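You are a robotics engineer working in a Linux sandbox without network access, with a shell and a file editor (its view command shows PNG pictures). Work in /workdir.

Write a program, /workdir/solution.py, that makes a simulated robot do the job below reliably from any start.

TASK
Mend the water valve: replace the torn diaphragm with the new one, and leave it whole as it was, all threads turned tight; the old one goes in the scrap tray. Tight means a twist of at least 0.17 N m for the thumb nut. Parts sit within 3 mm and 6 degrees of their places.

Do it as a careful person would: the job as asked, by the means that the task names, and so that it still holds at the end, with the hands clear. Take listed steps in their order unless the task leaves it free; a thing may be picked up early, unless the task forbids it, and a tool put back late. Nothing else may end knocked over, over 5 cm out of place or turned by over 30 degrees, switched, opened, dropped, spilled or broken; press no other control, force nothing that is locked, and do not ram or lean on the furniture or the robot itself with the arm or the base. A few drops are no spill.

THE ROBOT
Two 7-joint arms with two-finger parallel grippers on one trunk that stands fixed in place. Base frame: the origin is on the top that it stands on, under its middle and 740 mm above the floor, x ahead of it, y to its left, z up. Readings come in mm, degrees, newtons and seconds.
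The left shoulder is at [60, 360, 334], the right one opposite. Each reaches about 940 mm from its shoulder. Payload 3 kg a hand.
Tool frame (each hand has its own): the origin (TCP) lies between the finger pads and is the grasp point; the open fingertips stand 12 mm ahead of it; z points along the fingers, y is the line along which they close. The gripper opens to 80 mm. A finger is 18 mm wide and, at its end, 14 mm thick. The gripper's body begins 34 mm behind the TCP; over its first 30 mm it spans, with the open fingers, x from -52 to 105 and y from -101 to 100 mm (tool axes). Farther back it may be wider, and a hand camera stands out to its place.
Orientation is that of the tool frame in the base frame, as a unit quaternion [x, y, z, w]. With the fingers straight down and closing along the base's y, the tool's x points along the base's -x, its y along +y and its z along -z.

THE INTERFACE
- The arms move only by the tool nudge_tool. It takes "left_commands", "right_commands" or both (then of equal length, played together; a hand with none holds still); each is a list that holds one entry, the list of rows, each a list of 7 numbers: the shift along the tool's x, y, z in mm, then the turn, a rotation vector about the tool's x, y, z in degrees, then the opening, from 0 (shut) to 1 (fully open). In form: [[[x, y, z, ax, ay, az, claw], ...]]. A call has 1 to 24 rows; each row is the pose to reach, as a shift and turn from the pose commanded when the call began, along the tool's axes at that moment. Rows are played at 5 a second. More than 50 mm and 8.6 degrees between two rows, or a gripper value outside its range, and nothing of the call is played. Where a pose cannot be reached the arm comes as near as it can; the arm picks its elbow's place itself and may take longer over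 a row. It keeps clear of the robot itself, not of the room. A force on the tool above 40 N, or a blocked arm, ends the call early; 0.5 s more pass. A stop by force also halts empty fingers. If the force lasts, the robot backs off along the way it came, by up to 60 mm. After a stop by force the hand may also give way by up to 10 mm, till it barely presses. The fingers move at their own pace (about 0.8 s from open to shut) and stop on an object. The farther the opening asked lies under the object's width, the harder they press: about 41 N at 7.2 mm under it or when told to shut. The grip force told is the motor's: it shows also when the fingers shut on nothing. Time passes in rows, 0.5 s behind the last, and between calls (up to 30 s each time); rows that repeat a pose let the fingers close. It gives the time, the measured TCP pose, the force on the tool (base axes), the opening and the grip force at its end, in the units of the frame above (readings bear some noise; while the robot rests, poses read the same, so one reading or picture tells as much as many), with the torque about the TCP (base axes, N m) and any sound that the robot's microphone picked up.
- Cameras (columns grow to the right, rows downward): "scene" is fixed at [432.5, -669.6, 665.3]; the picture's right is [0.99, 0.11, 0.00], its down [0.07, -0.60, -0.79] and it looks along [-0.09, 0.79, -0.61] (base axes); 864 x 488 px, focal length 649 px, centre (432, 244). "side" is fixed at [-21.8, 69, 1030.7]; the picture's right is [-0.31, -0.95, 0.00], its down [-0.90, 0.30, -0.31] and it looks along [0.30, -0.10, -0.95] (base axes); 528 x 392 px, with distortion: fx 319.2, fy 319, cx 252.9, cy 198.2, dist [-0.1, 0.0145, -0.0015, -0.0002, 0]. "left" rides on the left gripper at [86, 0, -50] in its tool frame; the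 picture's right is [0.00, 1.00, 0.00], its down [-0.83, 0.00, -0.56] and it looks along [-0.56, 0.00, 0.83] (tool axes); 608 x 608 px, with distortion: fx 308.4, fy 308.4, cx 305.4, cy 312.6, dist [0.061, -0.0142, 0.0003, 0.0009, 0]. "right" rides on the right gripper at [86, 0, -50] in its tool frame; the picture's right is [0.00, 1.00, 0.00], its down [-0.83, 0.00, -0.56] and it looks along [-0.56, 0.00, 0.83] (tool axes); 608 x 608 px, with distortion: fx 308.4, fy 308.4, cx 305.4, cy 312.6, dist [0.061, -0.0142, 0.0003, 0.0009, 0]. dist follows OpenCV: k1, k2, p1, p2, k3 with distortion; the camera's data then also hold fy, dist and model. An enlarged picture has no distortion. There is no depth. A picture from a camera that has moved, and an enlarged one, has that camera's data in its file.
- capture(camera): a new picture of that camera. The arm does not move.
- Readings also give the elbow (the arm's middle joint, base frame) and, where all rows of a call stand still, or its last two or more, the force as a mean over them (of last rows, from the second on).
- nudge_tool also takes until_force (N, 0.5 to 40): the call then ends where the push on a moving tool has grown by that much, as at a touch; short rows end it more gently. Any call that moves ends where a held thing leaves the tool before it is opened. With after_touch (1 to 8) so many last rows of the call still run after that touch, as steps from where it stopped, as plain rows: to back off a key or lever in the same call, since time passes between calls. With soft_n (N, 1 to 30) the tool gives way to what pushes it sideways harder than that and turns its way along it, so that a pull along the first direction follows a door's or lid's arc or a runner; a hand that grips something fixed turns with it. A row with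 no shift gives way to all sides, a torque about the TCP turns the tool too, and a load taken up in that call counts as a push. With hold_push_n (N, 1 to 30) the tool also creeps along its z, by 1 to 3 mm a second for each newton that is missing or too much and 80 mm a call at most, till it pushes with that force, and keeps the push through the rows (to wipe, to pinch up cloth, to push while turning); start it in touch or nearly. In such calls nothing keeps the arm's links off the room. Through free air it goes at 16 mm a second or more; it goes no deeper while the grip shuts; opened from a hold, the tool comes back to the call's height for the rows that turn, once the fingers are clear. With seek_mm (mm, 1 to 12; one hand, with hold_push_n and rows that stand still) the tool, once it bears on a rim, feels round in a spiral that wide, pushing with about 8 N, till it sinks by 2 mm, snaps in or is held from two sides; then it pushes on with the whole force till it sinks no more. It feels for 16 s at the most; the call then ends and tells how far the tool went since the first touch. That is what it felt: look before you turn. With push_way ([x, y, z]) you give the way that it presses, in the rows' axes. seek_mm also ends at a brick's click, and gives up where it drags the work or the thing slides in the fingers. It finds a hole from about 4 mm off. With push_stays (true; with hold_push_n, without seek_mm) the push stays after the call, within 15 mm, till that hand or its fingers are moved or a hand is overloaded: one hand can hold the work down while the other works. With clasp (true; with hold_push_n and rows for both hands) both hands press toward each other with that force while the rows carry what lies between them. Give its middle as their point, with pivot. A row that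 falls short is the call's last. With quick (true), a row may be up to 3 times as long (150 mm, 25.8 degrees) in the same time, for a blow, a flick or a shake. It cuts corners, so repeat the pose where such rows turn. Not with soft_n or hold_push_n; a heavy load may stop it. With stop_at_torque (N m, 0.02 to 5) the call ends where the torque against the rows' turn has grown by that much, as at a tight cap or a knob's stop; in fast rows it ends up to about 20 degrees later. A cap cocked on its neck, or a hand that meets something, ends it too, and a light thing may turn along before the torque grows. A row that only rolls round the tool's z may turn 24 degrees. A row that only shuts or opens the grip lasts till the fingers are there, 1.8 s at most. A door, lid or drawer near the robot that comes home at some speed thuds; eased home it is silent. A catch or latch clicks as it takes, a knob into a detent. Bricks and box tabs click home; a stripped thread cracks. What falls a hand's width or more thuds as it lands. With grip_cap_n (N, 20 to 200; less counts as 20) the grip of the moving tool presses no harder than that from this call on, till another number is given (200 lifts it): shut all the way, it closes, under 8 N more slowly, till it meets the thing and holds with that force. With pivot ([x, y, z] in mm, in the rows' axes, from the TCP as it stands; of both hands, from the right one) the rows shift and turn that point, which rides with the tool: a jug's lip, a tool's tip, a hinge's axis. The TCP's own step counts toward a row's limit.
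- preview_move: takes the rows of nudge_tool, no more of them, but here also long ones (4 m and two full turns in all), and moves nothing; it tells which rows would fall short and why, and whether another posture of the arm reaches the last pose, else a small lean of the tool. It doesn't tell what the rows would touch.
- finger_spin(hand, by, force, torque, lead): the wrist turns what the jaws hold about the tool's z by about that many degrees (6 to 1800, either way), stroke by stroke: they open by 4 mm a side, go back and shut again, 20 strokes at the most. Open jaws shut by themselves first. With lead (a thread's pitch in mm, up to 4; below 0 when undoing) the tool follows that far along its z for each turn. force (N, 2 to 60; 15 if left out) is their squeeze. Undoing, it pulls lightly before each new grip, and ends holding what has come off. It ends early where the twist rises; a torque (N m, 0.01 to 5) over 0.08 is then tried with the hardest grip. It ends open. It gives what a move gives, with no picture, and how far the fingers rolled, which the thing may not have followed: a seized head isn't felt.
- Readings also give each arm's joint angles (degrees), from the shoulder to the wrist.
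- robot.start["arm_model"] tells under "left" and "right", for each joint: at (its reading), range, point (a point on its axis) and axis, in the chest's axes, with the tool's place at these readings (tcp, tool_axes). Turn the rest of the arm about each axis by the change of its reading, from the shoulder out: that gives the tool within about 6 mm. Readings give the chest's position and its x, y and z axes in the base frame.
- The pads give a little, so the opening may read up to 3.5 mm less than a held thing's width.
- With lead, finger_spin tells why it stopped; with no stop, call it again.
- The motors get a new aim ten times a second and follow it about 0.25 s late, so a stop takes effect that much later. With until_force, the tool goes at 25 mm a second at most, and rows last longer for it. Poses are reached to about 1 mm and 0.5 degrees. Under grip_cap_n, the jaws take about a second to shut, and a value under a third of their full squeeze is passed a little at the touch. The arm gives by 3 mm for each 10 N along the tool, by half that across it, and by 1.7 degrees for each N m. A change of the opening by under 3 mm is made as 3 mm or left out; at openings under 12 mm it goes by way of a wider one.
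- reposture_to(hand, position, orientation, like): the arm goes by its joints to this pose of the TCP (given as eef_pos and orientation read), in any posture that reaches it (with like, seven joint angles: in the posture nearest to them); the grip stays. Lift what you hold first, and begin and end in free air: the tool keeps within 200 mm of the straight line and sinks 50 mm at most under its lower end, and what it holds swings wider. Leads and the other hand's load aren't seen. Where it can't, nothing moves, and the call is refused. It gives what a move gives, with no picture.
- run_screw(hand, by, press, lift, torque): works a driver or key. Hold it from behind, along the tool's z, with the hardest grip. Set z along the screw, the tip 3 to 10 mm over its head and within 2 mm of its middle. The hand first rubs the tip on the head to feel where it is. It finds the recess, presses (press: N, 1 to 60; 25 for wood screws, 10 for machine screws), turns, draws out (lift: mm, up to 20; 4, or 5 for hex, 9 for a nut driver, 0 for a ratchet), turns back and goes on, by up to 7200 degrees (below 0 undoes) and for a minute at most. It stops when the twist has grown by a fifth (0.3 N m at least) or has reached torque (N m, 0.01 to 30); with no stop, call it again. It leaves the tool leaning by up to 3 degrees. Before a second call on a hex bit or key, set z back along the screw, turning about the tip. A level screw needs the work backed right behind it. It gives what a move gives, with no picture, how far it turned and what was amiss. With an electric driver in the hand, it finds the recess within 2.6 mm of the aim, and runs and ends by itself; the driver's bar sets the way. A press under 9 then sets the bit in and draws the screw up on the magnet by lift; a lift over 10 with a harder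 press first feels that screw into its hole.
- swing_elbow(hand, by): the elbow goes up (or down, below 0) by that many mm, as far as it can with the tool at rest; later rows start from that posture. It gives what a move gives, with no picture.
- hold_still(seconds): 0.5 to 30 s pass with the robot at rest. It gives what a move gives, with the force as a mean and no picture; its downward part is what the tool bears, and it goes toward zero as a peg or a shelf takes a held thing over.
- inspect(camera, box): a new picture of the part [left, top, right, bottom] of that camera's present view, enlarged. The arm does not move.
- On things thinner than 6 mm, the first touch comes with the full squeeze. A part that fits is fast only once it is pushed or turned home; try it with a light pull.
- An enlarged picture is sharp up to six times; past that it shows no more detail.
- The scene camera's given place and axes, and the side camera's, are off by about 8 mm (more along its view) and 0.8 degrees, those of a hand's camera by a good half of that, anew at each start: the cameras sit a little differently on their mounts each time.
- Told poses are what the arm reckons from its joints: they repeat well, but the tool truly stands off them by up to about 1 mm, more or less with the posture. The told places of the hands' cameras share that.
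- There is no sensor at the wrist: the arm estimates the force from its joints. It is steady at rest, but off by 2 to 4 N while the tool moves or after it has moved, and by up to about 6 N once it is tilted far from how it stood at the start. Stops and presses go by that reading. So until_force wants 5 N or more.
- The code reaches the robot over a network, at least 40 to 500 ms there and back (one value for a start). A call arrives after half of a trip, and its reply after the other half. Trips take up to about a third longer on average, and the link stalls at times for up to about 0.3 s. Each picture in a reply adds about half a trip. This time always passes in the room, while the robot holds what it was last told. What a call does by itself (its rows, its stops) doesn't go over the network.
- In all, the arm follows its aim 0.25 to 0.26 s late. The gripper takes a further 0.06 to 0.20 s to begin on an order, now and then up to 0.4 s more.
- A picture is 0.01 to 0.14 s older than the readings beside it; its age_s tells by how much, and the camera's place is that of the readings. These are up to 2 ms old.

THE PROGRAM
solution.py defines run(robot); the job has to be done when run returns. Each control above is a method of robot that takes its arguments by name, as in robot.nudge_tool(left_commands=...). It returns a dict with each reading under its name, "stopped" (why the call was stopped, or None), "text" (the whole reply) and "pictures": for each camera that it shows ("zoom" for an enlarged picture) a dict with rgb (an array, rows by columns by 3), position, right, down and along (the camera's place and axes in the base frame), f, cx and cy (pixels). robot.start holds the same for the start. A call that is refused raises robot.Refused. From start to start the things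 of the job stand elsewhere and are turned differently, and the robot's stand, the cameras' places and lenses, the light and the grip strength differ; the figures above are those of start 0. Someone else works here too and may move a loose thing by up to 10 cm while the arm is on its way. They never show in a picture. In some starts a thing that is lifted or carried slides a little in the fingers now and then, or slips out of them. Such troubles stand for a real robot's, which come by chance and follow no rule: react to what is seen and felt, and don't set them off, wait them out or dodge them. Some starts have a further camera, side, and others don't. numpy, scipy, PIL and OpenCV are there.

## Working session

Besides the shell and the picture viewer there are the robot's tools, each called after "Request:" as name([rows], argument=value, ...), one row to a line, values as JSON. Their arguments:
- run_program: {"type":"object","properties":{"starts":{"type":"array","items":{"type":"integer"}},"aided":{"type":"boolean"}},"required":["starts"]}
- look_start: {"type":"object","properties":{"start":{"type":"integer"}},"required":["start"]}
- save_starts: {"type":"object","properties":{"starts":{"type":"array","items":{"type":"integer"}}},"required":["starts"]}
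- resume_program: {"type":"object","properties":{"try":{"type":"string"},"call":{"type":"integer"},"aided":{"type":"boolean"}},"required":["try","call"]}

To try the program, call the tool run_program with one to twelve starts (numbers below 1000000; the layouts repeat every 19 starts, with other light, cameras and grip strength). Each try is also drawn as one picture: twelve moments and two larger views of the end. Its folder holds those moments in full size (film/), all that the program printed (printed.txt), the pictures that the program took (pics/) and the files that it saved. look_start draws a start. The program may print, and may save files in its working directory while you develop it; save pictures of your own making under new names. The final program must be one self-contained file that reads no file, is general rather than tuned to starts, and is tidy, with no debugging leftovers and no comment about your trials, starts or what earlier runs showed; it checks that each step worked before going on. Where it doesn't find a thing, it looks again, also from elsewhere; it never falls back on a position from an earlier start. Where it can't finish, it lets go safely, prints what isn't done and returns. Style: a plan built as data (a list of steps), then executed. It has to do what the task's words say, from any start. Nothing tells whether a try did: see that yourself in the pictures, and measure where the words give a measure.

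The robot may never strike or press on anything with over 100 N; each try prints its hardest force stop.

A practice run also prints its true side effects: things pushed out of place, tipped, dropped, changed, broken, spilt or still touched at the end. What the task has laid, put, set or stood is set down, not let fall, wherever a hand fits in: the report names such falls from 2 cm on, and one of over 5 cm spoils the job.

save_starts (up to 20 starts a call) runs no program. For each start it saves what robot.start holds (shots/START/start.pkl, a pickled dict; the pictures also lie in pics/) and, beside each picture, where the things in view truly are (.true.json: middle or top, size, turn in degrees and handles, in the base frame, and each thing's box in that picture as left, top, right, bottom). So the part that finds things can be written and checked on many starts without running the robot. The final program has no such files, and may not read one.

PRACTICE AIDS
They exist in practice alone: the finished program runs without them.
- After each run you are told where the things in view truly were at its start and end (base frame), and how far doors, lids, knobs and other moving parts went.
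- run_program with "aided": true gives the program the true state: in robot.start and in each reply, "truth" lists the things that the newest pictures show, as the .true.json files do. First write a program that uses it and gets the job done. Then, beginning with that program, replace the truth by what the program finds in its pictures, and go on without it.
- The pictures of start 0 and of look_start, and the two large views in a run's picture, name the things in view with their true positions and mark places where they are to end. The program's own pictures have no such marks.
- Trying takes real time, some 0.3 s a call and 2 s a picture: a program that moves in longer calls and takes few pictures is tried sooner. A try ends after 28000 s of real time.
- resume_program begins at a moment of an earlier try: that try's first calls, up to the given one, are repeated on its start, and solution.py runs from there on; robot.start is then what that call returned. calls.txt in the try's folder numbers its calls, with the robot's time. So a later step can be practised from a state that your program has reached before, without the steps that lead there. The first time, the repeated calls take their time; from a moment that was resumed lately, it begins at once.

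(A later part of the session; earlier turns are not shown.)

```bash
cd /workdir; wc -l src/*.py; ls runs | tail -20; cat src/00_head.py src/10_geometry.py src/20_models.py
```

```text
    6 src/00_head.py
  281 src/10_geometry.py
  164 src/20_models.py
  310 src/30_vision.py
  221 src/40_arm.py
  196 src/50_bench.py
  506 src/60_job.py
 1684 total
019_start120
019_start123
019_start124
019_start125
019_start127
019_start131
019_start140
020_start115
020_start123
020_start137
020_start141
020_start145
020_start147
020_start148
020_start149
020_start151
020_start152
020_start32
020_start6
021_start12
"""Mend the water valve: swap the torn diaphragm for the new one and close the valve again.

Every thing is modelled by a few cylinders and blocks. The same models serve to find the things (their
edges are fitted to the hand cameras' pictures) and to keep the hands clear of them. The job itself is
the list PLAN at the end of this file.
"""
import itertools
from dataclasses import dataclass, field
from functools import cache, cached_property

import cv2
import numpy as np
from scipy.ndimage import maximum_filter1d
from scipy.optimize import least_squares
from scipy.spatial.transform import Rotation

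UP = np.array([0.0, 0.0, 1.0])


class Failure(Exception):
    """A step cannot be finished."""


class Setback(Exception):
    """Something went amiss, and the step has to be taken up again."""


# ---------------------------------------------------------------- poses (4 x 4, mm and degrees)

def pose(position=(0, 0, 0), turn=(0, 0, 0)):
    matrix = np.eye(4)
    matrix[:3, :3] = cv2.Rodrigues(np.radians(np.asarray(turn, float)))[0]
    matrix[:3, 3] = position
    return matrix


def inverse(matrix):
    return np.linalg.inv(matrix)


def apply(matrix, points):
    return np.asarray(points, float) @ matrix[:3, :3].T + matrix[:3, 3]


def turn_of(matrix):
    return Rotation.from_matrix(matrix[:3, :3]).as_rotvec(degrees=True)


def moved(matrix, shift=(0, 0, 0), turn=(0, 0, 0)):
    """The pose shifted, and turned about its own origin, in base axes."""
    result = pose(turn=turn) @ matrix
    result[:3, 3] = matrix[:3, 3] + shift
    return result


def raised(matrix, height):
    return moved(matrix, height * UP)


def hand_down(position, yaw=0.0):
    """The tool pose with the fingers straight down; at no yaw its camera looks ahead."""
    return pose(position, (0, 0, yaw)) @ pose(turn=(0, 180, 0))


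def between(start, goal, pace):
    """Poses from just after the start up to the goal, a row's worth apart."""
    shift, turn = goal[:3, 3] - start[:3, 3], turn_of(goal @ inverse(start))
    count = int(max(length(shift) / pace, length(turn) / 8)) + 1
    return [moved(start, shift * share, turn * share) for share in np.arange(1, count + 1) / count]


def turn_only(matrix):
    return moved(matrix, -matrix[:3, 3])


def yaw_of(matrix):
    return np.degrees(np.arctan2(matrix[1, 0], matrix[0, 0]))


def tilt_of(matrix):
    return np.degrees(np.arccos(np.clip(matrix[2, 2], -1, 1)))


def unit(vector):
    return vector / (np.linalg.norm(vector, axis=-1, keepdims=True) + 1e-12)


def length(vector):
    return np.linalg.norm(vector, axis=-1)


def grid(*axes):
    return np.stack(np.meshgrid(*axes, indexing="ij"), -1).reshape(-1, len(axes)).astype(float)


def span(half, step):
    count = int(half / step)
    return np.arange(-count, count + 1) * step


def steps(low, high, spacing):
    return np.linspace(low, high, int(np.ceil((high - low) / spacing)) + 1)


# ---------------------------------------------------------------- solids

def slab(origin, way, low, high):
    """Where rays enter and leave the space between two planes."""
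    way = np.where(np.abs(way) < 1e-9, 1e-9, way)
    first, second = (low - origin) / way, (high - origin) / way
    return np.minimum(first, second), np.maximum(first, second)


def circle(x, y, z, radius, spacing):
    angles = np.linspace(0, 2 * np.pi, max(10, int(2 * np.pi * radius / spacing)), endpoint=False)
    cos, sin = np.cos(angles), np.sin(angles)
    return np.c_[x + radius * cos, y + radius * sin, 0 * cos + z, -sin, cos, 0 * cos]


def line(start, end, spacing):
    count = int(length(end - start) / spacing)
    shares = (np.arange(count)[:, None] + 0.5) / max(count, 1)
    return np.c_[start + shares * (end - start), np.tile(unit(end - start), (count, 1))]


@dataclass
class Cylinder:
    radius: float
    low: float
    high: float
    x: float = 0.0
    y: float = 0.0
    bore: float = -np.inf

    def distance(self, points):
        out = np.hypot(points[..., 0] - self.x, points[..., 1] - self.y)
        across = np.maximum(out - self.radius, self.bore - out)
        along = np.maximum(self.low - points[..., 2], points[..., 2] - self.high)
        return np.hypot(np.maximum(across, 0), np.maximum(along, 0)) + np.minimum(np.maximum(across, along), 0)

    def entry(self, eye, ways, shrink):
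        """For rays from the eye, the multiple of each way at which it enters (infinite for a miss)."""
        offset, flat = eye[..., :2] - (self.x, self.y), ways[..., :2] + 1e-6
        a, b = (flat ** 2).sum(-1), (flat * offset).sum(-1)
        root = np.sqrt(np.maximum(b ** 2 - a * ((offset ** 2).sum(-1) - (self.radius - shrink) ** 2), 0))
        near, far = slab(eye[..., 2], ways[..., 2], self.low + shrink, self.high - shrink)
        near, far = np.maximum(near, (-b - root) / a), np.minimum(far, (-b + root) / a)
        return np.where((near < far) & (far > 0), near, np.inf)

    def edges(self, eye, spacing):
        """Rows of point and tangent: both rims, and the flanks as seen from the eye."""
        rows = [circle(self.x, self.y, z, self.radius, spacing) for z in (self.low, self.high)]
        offset = eye[:2] - (self.x, self.y)
        if length(offset) > 1.1 * self.radius:
            for side in (-1, 1):
                angle = np.arctan2(offset[1], offset[0]) + side * np.arccos(self.radius / length(offset))
                foot = np.array([self.x + self.radius * np.cos(angle), self.y + self.radius * np.sin(angle), 0])
                rows.append(line(foot + self.low * UP, foot + self.high * UP, spacing))
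        return np.vstack(rows)

    def skin(self, spacing):
        rings = [(z, self.radius) for z in steps(self.low, self.high, spacing)]
        rings += [(z, radius) for z in (self.low, self.high) for radius in np.arange(1, self.radius - 1, spacing)]
        return np.vstack([circle(self.x, self.y, z, radius, spacing)[:, :3] for z, radius in rings])


class Block:
    def __init__(self, low, high, at=None):
        self.half = (np.array(high, float) - low) / 2
        self.at = (np.eye(4) if at is None else at) @ pose(low + self.half)
        self.into = inverse(self.at)

    def distance(self, points):
        outside = np.abs(apply(self.into, points)) - self.half
        return length(np.maximum(outside, 0)) + np.minimum(outside.max(-1), 0)

    def entry(self, eye, ways, shrink):
        near, far = slab(apply(self.into, eye), ways @ self.at[:3, :3], shrink - self.half, self.half - shrink)
        near, far = near.max(-1), far.min(-1)
        return np.where((near < far) & (far > 0), near, np.inf)

    def edges(self, eye, spacing):
        signs = grid((-1, 1), (-1, 1), (-1, 1))
        return np.vstack([line(*apply(self.at, np.array([a, b]) * self.half), spacing)
                          for a, b in itertools.combinations(signs, 2) if (a != b).sum() == 1])

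    def skin(self, spacing):
        points = grid(*(steps(-half, half, spacing) for half in self.half))
        return apply(self.at, points[np.isclose(np.abs(points), self.half).any(1)])


@dataclass(eq=False)
class Thing:
    """A shape in its own frame, and where that frame is believed to be."""
    name: str
    solids: list                                 # these show edges
    fillers: list = field(default_factory=list)  # these only take up room
    rims: list = field(default_factory=list)     # further circles: x, y, z, radius
    tint: str = "any"
    plain: bool = False                          # only its silhouette is looked for
    yaws: tuple = (0,)                           # the turns to try when looking for it
    pose: np.ndarray = None
    sure: bool = False                           # it has been seen at that pose

    @cached_property
    def skin(self):
        return np.vstack([solid.skin(6) for solid in self.solids + self.fillers])

    @cached_property
    def middle(self):
        return (self.skin.min(0) + self.skin.max(0)) / 2

    @cached_property
    def radius(self):
        return length(self.skin - self.middle).max()

    @property
    def centre(self):
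        return apply(self.pose, self.middle)

    @property
    def standing(self):
        return tilt_of(self.pose) < 4 and self.pose[2, 3] < 2.5

    @property
    def members(self):
        return {self: pose()}

    def distance(self, points):
        local = apply(inverse(self.pose), points)
        return np.min([solid.distance(local) for solid in self.solids + self.fillers], axis=0)

    def entry(self, at, eye, ways, shrink=0.0):
        into = inverse(at)
        eye, ways = apply(into, eye), ways @ into[:3, :3].T
        return np.min([solid.entry(eye, ways, shrink) for solid in self.solids + self.fillers], axis=0)

    def top(self, points, margin):
        """Height of the thing, grown by the margin, at the points' x and y."""
        sky, heights = 1000.0, np.full(len(points), -np.inf)
        near = length(points[:, :2] - self.centre[:2]) < self.radius + 2 * margin
        if near.any():
            eyes = points[near] * (1, 1, 0) + sky * UP
            heights[near] = sky - self.entry(self.pose, eyes, -UP, -margin)
        return heights

    def outline(self, at, eye, spacing):
        """Points and tangents (base frame) of the edges that the eye would see with the thing at a pose."""
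        local_eye = apply(inverse(at), eye)
        rows = np.vstack([solid.edges(local_eye, spacing) for solid in self.solids]
                         + [circle(*rim, spacing) for rim in self.rims])
        points = apply(at, rows[:, :3])
        shown = self.entry(at, eye, points - eye, 0.12) >= (np.inf if self.plain else 1)
        return points[shown], rows[shown, 3:] @ at[:3, :3].T


class Group:
    """Things that are fitted to a picture as one rigid whole, in the frame of the first."""
    tint, plain = "any", False

    def __init__(self, things):
        first = things[0]
        self.name, self.pose, self.middle, self.radius = first.name, first.pose, first.middle, first.radius
        self.members = {thing: inverse(first.pose) @ thing.pose for thing in things}

    def outline(self, at, eye, spacing):
        outlines = [thing.outline(at @ offset, eye, spacing) for thing, offset in self.members.items()]
        points, tangents = (np.vstack(rows) for rows in zip(*outlines))
        shown = np.all([thing.entry(at @ offset, eye, points - eye, 0.3) >= 1
                        for thing, offset in self.members.items()], axis=0)
        return points[shown], tangents[shown]


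def clearance(points, things):
    """How far each of the points is from the table and from the things."""
    return np.min([points[..., 2]] + [thing.distance(points) for thing in things], axis=0)


def headroom(points, things, margin):
    """How far the points could sink before they came within the margin of a thing."""
    return min(((points[:, 2] - thing.top(points, margin)).min() for thing in things), default=np.inf)


def leeway(points, things, margin):
    """Below zero if any of the points lies within the margin of a thing."""
    near = [thing for thing in things if length(points - thing.centre).min() < thing.radius + margin]
    return min((thing.distance(points).min() - margin for thing in near), default=np.inf)


# ---------------------------------------------------------------- the things of the job

STUD_Y = 52.0        # the studs stand this far to either side of the valve's axis
STUD_TOP = 21.0      # above the rim of the valve body, which is the origin of the valve's frame
RIM_HEIGHT = 46.5    # above the table
PITCH = 1.0
TRAY_FLOOR = 4.0


@dataclass(eq=False)
class Part(Thing):
    """A part of the valve. Its frame is at the middle of its underside, z along its axis."""
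    hold: tuple = None        # the hold from above: height of the TCP, width between the pads
    handles: tuple = ()       # where else it can be gripped across its axis: height, width
    seat: tuple = (0, 0, 0)   # its place in the valve's frame
    thread: float = 0.0       # how far above the seat its thread takes
    lead_in: float = 0.0      # how far above the seat it first meets something
    tipping: float = 50.0     # up to this tilt it falls back onto its underside
    keyed: bool = False       # its turn about its axis matters
    soft: bool = False
    seated: bool = True
    squash: np.ndarray = field(default_factory=pose)

    @property
    def free_yaws(self):
        return (0,) if self.keyed else range(0, 360, 15)

    @cached_property
    def core(self):
        return Thing(self.name, [solid for solid in self.solids if solid.y == 0],
                     rims=[rim for rim in self.rims if rim[1] == 0], tint=self.tint)

    def outline(self, at, eye, spacing):
        return super().outline(at @ self.squash, eye, spacing)

    def holds(self):
        """Rows of cost, tool pose in the part's frame and width, for fingers that close along the part's y.

        The cost is the hand's lean. It counts more with the camera down, where the table comes sooner.
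        A nut on its thread is held higher, so that the fingers clear the cover when it is all the way down.
        """
        yield 0, hand_down((self.hold[0] + self.seated * self.thread) * UP), self.hold[1]
        for lean, (height, width), back in itertools.product(span(175, 7), self.handles, range(0, 10, 2)):
            tool = hand_down(height * UP) @ pose(turn=(0, lean, 0)) @ pose(-back * UP)
            local = apply(tool, np.vstack([finger_points(width + 4), PALM]))
            if lean and min(solid.distance(local).min() for solid in self.solids) > 1.8:
                yield abs(lean) + np.clip(-0.5 * lean, 0, 22) + back / 2, tool, width

    def pinches(self):
        """Rows of cost, tool pose and width for taking the part as it lies, whichever way it meets the pads."""
        points = apply(self.pose, self.skin)
        for solid, yaw, lean in itertools.product(self.solids, range(0, 360, 15), span(50, 10)):
            middle = apply(self.pose, (solid.x, solid.y, (solid.low + solid.high) / 2))
            for aside, back in grid((0, -6, 6), (0, 4, 7, 10)):
                tool = hand_down(middle, yaw) @ pose(turn=(0, lean, 0)) @ pose((aside, 0, -back))
                x, y, z = apply(inverse(tool), points).T
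                passed, pressed = y[(np.abs(x) < 10) & (z < 13)], y[(np.abs(x) < 9) & (np.abs(z) < 9)]
                if len(pressed) and z.min() > -30 and np.ptp(passed) < min(np.ptp(pressed) + 2, 72):
                    width = round(np.ptp(passed))
                    cost = abs(lean) / 2 + back ** 2 / 4 + 3 * abs(aside) + abs(width - self.hold[1])
                    yield cost, tool @ pose((0, passed.min() + width / 2, 0)), width


def thumb_nut(name, y):
    return Part(name, [Cylinder(7.3, 0, 16), Cylinder(12.05, 16, 28)], rims=[(0, 0, 28, 3.1)], tint="brass",
                hold=(23.6, 24), handles=((23, 24), (19, 24)), seat=(0, y, 6), thread=6.3, lead_in=STUD_TOP - 6,
                tipping=12)


def valve_cover():
    ears = [Cylinder(12, 0, 6, y=y) for y in (-STUD_Y, STUD_Y)]
    return Part("cover", [Cylinder(38, 0, 6), Cylinder(31, 6, 21), Cylinder(11, 21, 37)] + ears,
                [Block((-9.4, -47, -0.3), (9.4, 47, 6.3))],
                [(0, 0, 37, 4.55)] + [(0, y, z, 3.45) for y in (-STUD_Y, STUD_Y) for z in (0, 6)],
                tint="grey", yaws=range(-90, 90, 10), hold=(35, 22), handles=((31, 22), (35, 22), (16, 62)),
                lead_in=30, keyed=True)


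def push_plate():
    return Part("push plate", [Cylinder(24, 0, 3), Cylinder(11, 3, 15), Cylinder(4, 15, 46)],
                rims=[(0, 0, 47, 3)], tint="grey", hold=(18, 22),
                handles=((13, 22), (26, 8), (33, 8), (40, 8), (2, 48)), lead_in=12)


def diaphragm(name, tint, seated):
    return Part(name, [Cylinder(32.5, 1, 4), Cylinder(7, 4, 15)], [Cylinder(10, 0, 1)], [(0, 0, 16, 6)],
                tint=tint, hold=(18, 14), handles=((12, 14), (15, 14), (2.5, 65)), seat=(0, 0, -4), lead_in=4,
                soft=True, seated=seated)


def valve_body():
    solids = [Cylinder(38, -14.5, 0, bore=33)]
    fillers = [Cylinder(31, -39, -14.5, bore=26), Block((-45, -85, -46), (45, 85, -39)),
               Block((-9.8, -49, -11.3), (9.8, -35, 0.3)), Block((-9.8, 35, -11.3), (9.8, 49, 0.3)),
               Block((-52, -10, -35), (-28, 10, -14)), Block((28, -10, -35), (52, 10, -14))]
    fillers += [Cylinder(6.5, -39, -33.5, x, y) for x in (-33, 33) for y in (-73, 73)]
    rims = []
    for y in (-STUD_Y, STUD_Y):
        solids += [Cylinder(11, -11, 0, y=y), Cylinder(3, 0, STUD_TOP - 1, y=y)]
        rims.append((0, y, STUD_TOP, 2))
    return Thing("valve body", solids, fillers, rims)


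def walls(half_x, half_y, thickness, low, high, corner=0.0):
    """The four walls of a rectangle, which stop short of its corners."""
    return [Block((-along + corner, across - thickness, low), (along - corner, across, high), pose(turn=(0, 0, yaw)))
            for yaw, along, across in zip((0, 90, 180, 270), (half_x, half_y) * 2, (half_y, half_x) * 2)]


def valve_frame():
    return Thing("valve's frame", walls(59.5, 99.5, 12, 11.7, 12), walls(59.5, 99.5, 12, 0, 12))


def scrap_tray():
    return Thing("scrap tray", walls(64.5, 54.5, 0.3, 7, 22, corner=13),
                 walls(64.5, 54.5, 3, 7, 22) + [Block((-58, -48, 0), (58, 48, TRAY_FLOOR))],
                 tint="orange", plain=True, yaws=range(0, 180, 10))


def leaflet():
    lean = pose((0, -94.5, 2.5), (-29, 0, 0))
    return Thing("leaflet", [Block((-210.5, 0, 0), (210.5, 0.3, 301.5), lean)],
                 [Block((-210, 0, 0), (210, 6, 301), lean), Block((-200, -90, 0), (200, 96.5, 2))],
                 yaws=range(-135, -44, 5))


def mast():
    return Thing("mast", [Cylinder(55, 0, 50), Cylinder(48, 50, 95), Block((-110, -32, 95), (75, 32, 117)),
                          Block((-18, -18, 0), (18, 18, 700), pose((0, 0, 115), (0, -17, 0)))], pose=pose())


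def robot_body(shoulders):
    """The mast between the arms, and the arms' feet."""
    solids = mast().solids
    for x, y, z in shoulders:
        solids += [Cylinder(75, 0, 140, x, y), Cylinder(65, 140, z + 65, x, y),
                   Block((x - 155, y - 95, 0), (x, y + 95, 80))]
    return Thing("robot", solids, pose=pose())


def fingers(width):
    """Blocks of the two fingers in the tool frame."""
    blocks = []
    for yaw in (0, 180):
        pad = pose(turn=(0, 0, yaw)) @ pose((0, width / 2, 0))
        blocks += [Block((-9, 0, -7), (9, 14, 12), pad),
                   Block((-11, -1, -32), (11, 10, 0), pad @ pose((0, 7, -6), (22, 0, 0)))]
    return blocks


@cache
def finger_points(width):
    return np.vstack([block.skin(5) for block in fingers(width)])


HAND_BODY = Block((-20, -102, -50), (20, 102, -34))
PALM = np.vstack([HAND_BODY.skin(8),
                  Block((-28, -102, -108), (28, 102, -60)).skin(14),
                  Block((-54, -15, -86), (-30, 15, -46)).skin(12),
                  Block((-13, -13, -26), (13, 13, 0), pose((86, 0, -50), (0, -34, 0))).skin(13),
                  Block((30, -6, -98), (76, 6, -70)).skin(16),
                  Block((-80, -80, -150), (30, 30, -118)).skin(40)])
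```

```bash
cd /workdir; cat src/40_arm.py src/50_bench.py
```

```text
# ---------------------------------------------------------------- an arm with its hand and camera

FULL_OPENING = 80.0
CRUISE = 345.0        # at this height of the TCP a hand clears all that stands on the table
REACH = (335, 780)    # from the shoulder, seen from above: nearer, the arm folds up
EASY_REACH = 650      # farther, it may have to lean round the other arm
WRIST = np.vstack([Cylinder(52, -60, 115).skin(25), Block((-45, -300, -35), (45, -60, 35)).skin(35)])
JOINT_MARGINS = np.array([10, 10, 10, 5, 10, 8, 32])
JOINT_STEPS = np.array([3, 3, 3, 3.5, 5, 5, 6])  # degrees a row
WORK_CENTRE = np.array([280.0, 0.0, 0.0])  # of the part of the table that both arms reach


class Arm:
    def __init__(self, robot, name):
        self.robot, self.name = robot, name
        self.load = self.grip = None  # the part in the fingers, and its pose in the tool frame
        self.load_width = 0.0
        self.read(robot.start)
        self.opening = min(self.width, FULL_OPENING)
        model, picture = robot.start["arm_model"][name], robot.start["pictures"][name]
        chest = pose(robot.start["chest position"])
        chest[:3, :3] = np.transpose(robot.start["chest axes"])
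        self.axes, self.points = unit(model["axis"] @ chest[:3, :3].T), apply(chest, model["point"])
        self.ranges, self.shoulder = np.array(model["range"]), self.points[0]
        self.first_joints, self.first_pose = self.joints, self.pose
        outward = np.sign(self.shoulder[1])
        self.hub, self.ahead, self.aside = (
            hand_down(place * (1, 1, 0) + CRUISE * UP, self.easy_yaw(place))
            for place in (WORK_CENTRE, self.shoulder + (390, 50 * outward, 0), self.shoulder + (60, 370 * outward, 0)))
        self.mount, self.white = pose(), None
        self.first_view = View(picture, self.mount, 128, [])

    # ------------------------------------------------------------ kinematics

    def links(self, joints):
        """How each link has moved since the start, at these joint angles."""
        turns = [pose(point, axis * angle) @ pose(-point)
                 for axis, point, angle in zip(self.axes, self.points, joints - self.first_joints)]
        return np.array(list(itertools.accumulate(turns, np.matmul)))

    def tool_at(self, joints):
        return self.links(joints)[-1] @ self.first_pose

    def wrist_at(self, joints):
        """Points on the forearm and the wrist's housing, which bulges on the side that faces the other arm."""
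        inward = -np.sign(self.shoulder[1]) * self.axes[5]
        onward = np.sign(self.axes[4] @ (self.points[5] - self.points[3])) * self.axes[4]
        frame = pose(self.points[5])
        frame[:3, :3] = np.c_[np.cross(onward, inward), onward, inward]
        return apply(self.links(joints)[4] @ frame, WRIST)

    def posture(self, tool):
        """The joint angles that reach a tool pose with the elbow up, or None."""
        joints = np.array([0.0, 0, 0, 120, 0, 60, 0])
        upright = np.diag([0, 0, 0.02, 0, 0.01, 0, 0])
        for _ in range(25):
            links = self.links(joints)
            at = links[-1] @ self.first_pose
            axes = np.einsum("nij,nj->ni", links[:, :3, :3], self.axes)
            levers = at[:3, 3] - [apply(link, point) for link, point in zip(links, self.points)]
            slopes = np.c_[np.radians(np.cross(axes, levers)), 5 * axes].T
            error = np.r_[tool[:3, 3] - at[:3, 3], 5 * turn_of(tool @ inverse(at))]
            change = np.linalg.lstsq(np.vstack([slopes, upright]), np.r_[error, -upright @ joints], rcond=None)[0]
            joints += change * min(1, 40 / (np.abs(change).max() + 1e-9))
            if length(error) < 0.5 and np.abs(change).max() < 1:
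                middle = self.ranges[6].mean()
                joints[6] = middle + (joints[6] - middle + 180) % 360 - 180
                room = np.minimum(joints - self.ranges[:, 0], self.ranges[:, 1] - joints)
                return joints if (room > JOINT_MARGINS).all() else None
        return None

    def ease(self, point):
        """How far a point lies inside the ring that the arm works in."""
        distance = length(point[:2] - self.shoulder[:2])
        return min(distance - REACH[0], REACH[1] - distance)

    def easy_yaw(self, point):
        """The hand's yaw over a point that has the wrist in the middle of its range."""
        x, y, _ = point - self.shoulder
        return np.degrees(np.arctan2(y, x)) + np.sign(self.shoulder[1]) * self.ranges[6].mean()

    # ------------------------------------------------------------ the load

    def take(self, part):
        self.load, self.load_width, self.grip = part, self.width, inverse(self.pose) @ part.pose

    def squash(self, share):
        """Notes that the fingers squash the load to this share of its width."""
        self.load.squash = inverse(self.grip) @ np.diag([1, share, 1, 1]) @ self.grip

    @property
    def bulk(self):
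        """Points all over the hand and its load, in the tool frame."""
        load = [apply(self.grip, self.load.skin)] if self.load else []
        return np.vstack([PALM, finger_points(round(self.width))] + load)

    def release(self):
        if self.load:
            self.load.squash, self.load = pose(), None

    # ------------------------------------------------------------ moving

    def read(self, reply):
        self.pose = pose(reply[self.name + "_eef_pos"])
        self.pose[:3, :3] = Rotation.from_quat(reply[self.name + "_orientation"]).as_matrix()
        self.joints, self.width = np.array(reply[self.name + "_joint angles"]), reply[self.name + "_width"]
        if self.load:
            self.load.pose = self.pose @ self.grip
            if self.width < self.load_width - 5:
                part = self.load
                part.sure = False
                self.release()
                raise Setback(f"the {part.name} slipped out of the fingers")
        return reply["stopped"]

    def gap(self, goal):
        return length(goal[:3, 3] - self.pose[:3, 3])

    def play(self, rows, **options):
        """Plays rows of shift and turn, and tells why they were stopped, if they were."""
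        rows = [[*map(float, row), self.opening / FULL_OPENING] for row in rows]
        return self.read(self.robot.nudge_tool(**{self.name + "_commands": [rows]}, **options))

    def rows_to(self, path):
        rows, last = [], np.zeros(3)
        for step in inverse(self.pose) @ np.array(path):
            turn = turn_of(step)
            last = min(turn, turn - 360 * unit(turn), key=lambda same: length(same - last))
            rows.append(np.r_[step[:3, 3], last])
        return rows

    def can_follow(self, track, beyond):
        """Whether the robot's preview passes a track, thinned out to fit one call, and the poses beyond it."""
        path = track[::-1 - len(track) // (24 - len(beyond))][::-1] + beyond
        rows = [[*map(float, row), 1.0] for row in self.rows_to(path)]
        return "every row is in reach" in self.robot.preview_move(**{self.name + "_commands": [rows]})["text"]

    def follow(self, waypoints, pace):
        """Goes through free air, at a pace in mm a row. Tells whether the arm got to the end."""
        while waypoints:
            path = [step for start, goal in zip([self.pose] + waypoints, waypoints)
                    for step in between(start, goal, pace)]
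            if self.play(self.rows_to(path[:24])):
                raise Setback(f"the {self.name} arm was stopped on its way")
            if self.gap(path[:24][-1]) > 8:
                return False
            waypoints = path[24:]
        return True

    def settle(self, goal, pace=10):
        """Goes straight to a pose and trims what is left."""
        for _ in range(4):
            if self.gap(goal) < 0.35 and length(turn_of(inverse(self.pose) @ goal)) < 0.5:
                break
            self.follow([goal], pace)

    def feel(self, goal, force=6):
        """Goes slowly toward a pose, and tells whether it met something."""
        pace = max(2.5, self.gap(goal) / 23)
        return bool(self.play(self.rows_to(between(self.pose, goal, pace)), until_force=force))

    def press(self, way, seek):
        """Presses lightly along a way; the tool gives way sideways, or feels round as wide as seek (mm)."""
        options = {"seek_mm": seek + 1} if seek else {"soft_n": 2}
        self.play(np.zeros((10, 6)), hold_push_n=8, push_way=(way @ self.pose[:3, :3]).tolist(), **options)

    def open_to(self, opening, gently=False):
        """Sets the fingers, and from now on how hard they may squeeze."""
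        self.opening = min(opening, FULL_OPENING)
        self.play(np.zeros((1, 6)), grip_cap_n=20 if gently else 200)

    def roll(self, angle, opening, sink=0.0):
        """Sets the fingers, then rolls round the tool's axis while sinking along it."""
        self.opening = opening
        return self.play(np.outer(steps(0, 1, 23.5 / max(abs(angle), 1)), [0, 0, sink, 0, 0, angle]))

    @property
    def wound(self):
        """How far the tool is rolled from the middle of the wrist's range."""
        return np.sign(self.axes[6] @ self.first_pose[:3, 2]) * (self.joints[6] - self.ranges[6].mean())

    def wind(self, angle, opening):
        if self.roll(angle - self.wound, opening):
            raise Setback(f"the {self.name} wrist was stopped")

    def meets_twist(self, torque):
        """Grips what is between the fingers, turns it a little, and tells whether it withstood a torque."""
        reason = self.read(self.robot.finger_spin(hand=self.name, by=60, force=40, torque=torque, lead=PITCH))
        self.opening = self.width
        return "rose to the torque" in (reason or "")

    def swing_to(self, *stops):
        """Rises clear of everything, then goes by the joints from stop to stop, with the elbow up."""
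        if self.pose[2, 3] < CRUISE - 5:
            self.follow([raised(self.pose, CRUISE - self.pose[2, 3])], 40)
        for tool in stops:
            self.read(self.robot.reposture_to(hand=self.name, position=tool[:3, 3].tolist(),
                                              orientation=Rotation.from_matrix(tool[:3, :3]).as_quat().tolist(),
                                              like=self.posture(tool).tolist()))

    def rest(self):
        self.swing_to(self.ahead, self.aside)

    # ------------------------------------------------------------ the camera

    def view(self, centre=None, radius=None):
        """A new picture: the whole view, or enlarged round a point."""
        if centre is None or self.white is None:
            picture = self.robot.capture(camera=self.name)["pictures"][self.name]
            if self.white is None:
                table = picture["rgb"][:len(picture["rgb"]) // 4]
                self.white = np.median(table.reshape(-1, 3), axis=0)
        if centre is not None:
            point, size = apply(self.first_pose @ inverse(self.pose), centre), self.first_view.size
            half = int(np.clip(1.1 * radius * self.first_view.scale(point), size.min() / 12, size.min() / 2))
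            middle = np.clip(self.first_view.project(point)[0].astype(int), half, size - half)
            box = np.r_[middle - half, middle + half].tolist()
            picture = self.robot.inspect(camera=self.name, box=box)["pictures"]["zoom"]
        return View(picture, self.mount, self.white, [Thing("hand", fingers(self.width) + [HAND_BODY], pose=self.pose)])


# ---------------------------------------------------------------- what is where, and getting about

SLACK = 11      # the fingers open by this much more than a part is wide
SPARE = 4       # the arm must be able to go this much nearer to the mast and the other arm than planned
FAR_EDGE = 690  # the arms go no farther ahead, for the wall behind the table


class Bench:
    """The things and the arms. One arm works at a time while the other rests aside."""

    def __init__(self, robot):
        self.arms = {name: Arm(robot, name) for name in ("left", "right")}
        self.arm = None
        self.mast, self.trunk = mast(), robot_body([arm.shoulder for arm in self.arms.values()])
        self.body, self.frame, self.tray = valve_body(), valve_frame(), scrap_tray()
        self.parts = [valve_cover(), thumb_nut("first nut", -STUD_Y), thumb_nut("second nut", STUD_Y), push_plate(),
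                      diaphragm("torn diaphragm", "grey", True), diaphragm("new diaphragm", "red", False)]
        self.things = [self.body, self.frame, leaflet(), self.tray] + self.parts
        self.taken = []         # spots where something was felt that should not be there
        self.tried = []         # tool poses of the grips that were tried in this step
        self.disturbed = False  # a mishap may have shifted the parts in the open valve

    def others(self, *left_out):
        return [thing for thing in self.things if thing.sure and thing not in left_out]

    @property
    def valve(self):
        return Group([self.body] + [part for part in self.parts if part.seated])

    def landing(self, part):
        """Where a part comes to rest when it is put in: on its seat, or on the end of its thread."""
        return self.body.pose @ pose(part.seat + part.thread * UP)

    # ------------------------------------------------------------ moving

    def use(self, arm):
        """Hands the work to an arm, or brings it back to the hub if its elbow has strayed or it is hemmed in."""
        if self.arm not in (None, arm):
            self.withdraw()
        if self.arm is None:
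            self.arm = arm
            arm.swing_to(arm.ahead, arm.hub)
        elif abs(arm.joints[2]) > 35 or not self.route(arm.hub):
            self.travel(arm.hub)
            arm.swing_to(arm.hub)

    def withdraw(self):
        if self.arm:
            self.travel(self.arm.hub)
            self.arm.rest()
            self.arm = None

    def arms_for(self, *points):
        """The arms by how easily they reach all the points, or else the first of them."""
        def merit(arm):
            ease = min(arm.ease(point) for point in points)
            return (ease > 0, min(ease, 60) if ease > 0 else arm.ease(points[0]), arm is self.arm)
        return sorted(self.arms.values(), key=merit, reverse=True)

    def best_arm(self, point):
        return self.arms_for(point)[0]

    def has_room(self, tool, opening, part, margin, room=headroom):
        """Whether the arm reaches a pose, with such room between the hand and all things but the part."""
        tips, palm, others = apply(tool, finger_points(opening)), apply(tool, PALM), self.others(part)
        if (tips[:, 2].min() < 1.5 or palm[:, 2].min() < 5 or room(tips, others, 1.5) < 0
                or room(palm, others, margin) < 0 or self.trunk.distance(palm).min() < margin):
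            return False
        joints = self.arm.posture(tool)
        if joints is None:
            return False
        wrist = self.arm.wrist_at(joints)
        return min(wrist[:, 2].min() - 15, FAR_EDGE - wrist[:, 0].max(), headroom(wrist, others, 15),
                   self.mast.distance(wrist).min() - 20) > 0

    def arch(self, track, postures):
        """The poses of a track, raised in one arch that is just high enough to clear all things."""
        bulk, others, needs = self.arm.bulk, self.others(self.arm.load), []
        for step, joints in zip(track, postures):
            points = np.vstack([apply(step, bulk), self.arm.wrist_at(joints)])
            needs.append(step[2, 3] - min(headroom(points, others, 10), points[:, 2].min() - 10))
        heights = np.minimum(np.maximum.accumulate(needs), np.maximum.accumulate(needs[::-1])[::-1])
        return [raised(step, max(0, height - step[2, 3])) for step, height in zip(track, maximum_filter1d(heights, 3))]

    def tracks(self, last):
        """Ways through the joint angles to a posture: straight, or by the middle of the table."""
        arm = self.arm
        middle = arm.posture(hand_down(WORK_CENTRE + 130 * UP))[:6]
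        for first in (arm.joints, arm.posture(arm.pose)):
            if first is not None:
                for stops in ([first, last], [first, np.r_[middle, first[6]], np.r_[middle, last[6]], last]):
                    legs = [np.linspace(start, end, int(np.abs((end - start) / JOINT_STEPS).max()) + 2)[1:]
                            for start, end in zip(stops, stops[1:])]
                    yield np.vstack([first, *legs])

    def route(self, goal, beyond=()):
        """A clear way to a pose from which the poses beyond are in reach, with room to spare; or None."""
        arm, last = self.arm, self.arm.posture(goal)
        if last is None:
            return None
        toward_trunk = SPARE * np.array([-1, -np.sign(arm.shoulder[1]), 0])
        beyond = [*beyond, *(moved(step, toward_trunk) for step in reversed([goal, *beyond]))]
        for postures in self.tracks(last):
            track = self.arch([arm.pose, *map(arm.tool_at, postures[1:-1]), goal], postures) + [goal]
            if all(self.trunk.distance(apply(step, PALM)).min() > 4 for step in track) and arm.can_follow(track, beyond):
                return track
        return None

    def travel(self, goal, beyond=()):
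        """Goes to a pose if the arm can get there, and on to the poses beyond. Tells whether it went."""
        route = self.route(goal, beyond)
        return bool(route) and self.arm.follow(route, 40)

    # ------------------------------------------------------------ looking

    def finder(self, thing, views):
        return Finder(thing, views, self.others(*thing.members) + [self.trunk])

    def find(self, thing, views, reach, spread, least=GOOD, **search):
        """Looks for a thing round its believed pose, and notes where it is. Tells whether it was seen."""
        return self.note(thing, self.finder(thing, views).near(thing.pose, reach, spread, **search), least)

    def note(self, thing, sighting, least):
        if sighting.merit < least:
            return False
        for member, offset in thing.members.items():
            member.pose, member.sure = sighting.pose @ offset, True
        if thing is self.arm.load:
            self.arm.grip = inverse(self.arm.pose) @ thing.pose
        return True

    def close_view(self, thing):
        return self.arm.view(apply(thing.pose, thing.middle), min(thing.radius, 65 if isinstance(thing, Group) else 90) + 10)

    def look(self, thing):
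        """Takes a close look at a thing that should be where it is believed to be."""
        views = [self.close_view(thing)]
        if thing is self.arm.load:
            yaws = span(6 * thing.keyed, 6)
            return (self.find(thing, views, 5, HELD, 0.65, rise=5, yaws=yaws)
                    or self.find(thing, views, 10, ANYHOW, rise=16, yaws=yaws))
        if isinstance(thing, Group):
            return self.find(thing, views, 5, SEATED, 0.35, rise=2, rolls=span(2, 1))
        if thing in self.valve.members:
            return self.find(thing, views, 5, SEATED, rise=2)
        if thing.standing:
            thing.pose = pose(thing.pose[:3, 3] * (1, 1, 0), yaw_of(thing.pose) * UP)
            return self.find(thing, views, max(9, thing.radius / 4), STANDING)
        return self.find(thing, views, 6, ANYHOW, rise=4)

    def gauge(self, part):
        """Sees how much the fingers squash the soft part that they have just gripped."""
        finder = self.finder(part, [self.close_view(part)])

        def sighting(share):
            self.arm.squash(share)
            return finder.fit(part.pose, HELD, 2)
        self.arm.squash(max(steps(0.7, 1, 0.01), key=sighting))

    def lookouts(self, place, height, yaws):
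        """Stops over a place at each of the yaws, or as near to it as the hand has room."""
        for yaw in yaws:
            for position in np.linspace(place + height * UP, self.arm.hub[:3, 3], 6):
                lookout = hand_down(position, yaw)
                if self.has_room(lookout, FULL_OPENING, self.arm.load, 15) and self.travel(lookout):
                    yield lookout
                    break

    def scan(self, thing, point, reach, height):
        """The best sighting of a thing within reach of a point, from three sides."""
        place = point * (1, 1, 0)
        if not self.arm.load:
            self.use(self.best_arm(place))
        yaws = self.arm.easy_yaw(place) + np.copysign(100, self.arm.wound) * span(1, 1)
        finder = self.finder(thing, [self.arm.view(point, reach + thing.radius) for _ in self.lookouts(place, height, yaws)])
        upright = finder.near(pose(place), reach, STANDING, thing.yaws)
        if upright.merit > 0.75 or thing not in self.parts:
            return upright
        seated = finder.near(self.landing(thing), 8, ANYHOW, rise=5)
        return max(upright, seated, finder.any_way(place, reach), key=lambda sighting: sighting.evidence)

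    def search(self, thing):
        """Finds a thing that is not where it was: round that place first, then all over the table."""
        last, centre = thing.pose, thing.centre * (1, 1, 0) + 20 * UP
        places = WORK_CENTRE + grid((-150, 50, 250), span(400, 200), [20])
        for place in [centre] + sorted(places, key=lambda place: length(place - centre)):
            sighting = glimpse = self.scan(thing, place, 130, 200)
            if 0.3 < glimpse.merit < 0.7:
                sighting = self.scan(thing, apply(glimpse.pose, thing.middle), 25, 140)
            if self.note(thing, sighting, min(0.55, 1.1 - glimpse.merit)):
                if thing.pose[:3, 1] @ last[:3, 1] < 0:
                    thing.pose = thing.pose @ pose(turn=180 * UP)
                return
        raise Failure(f"the {thing.name} was not found")
```

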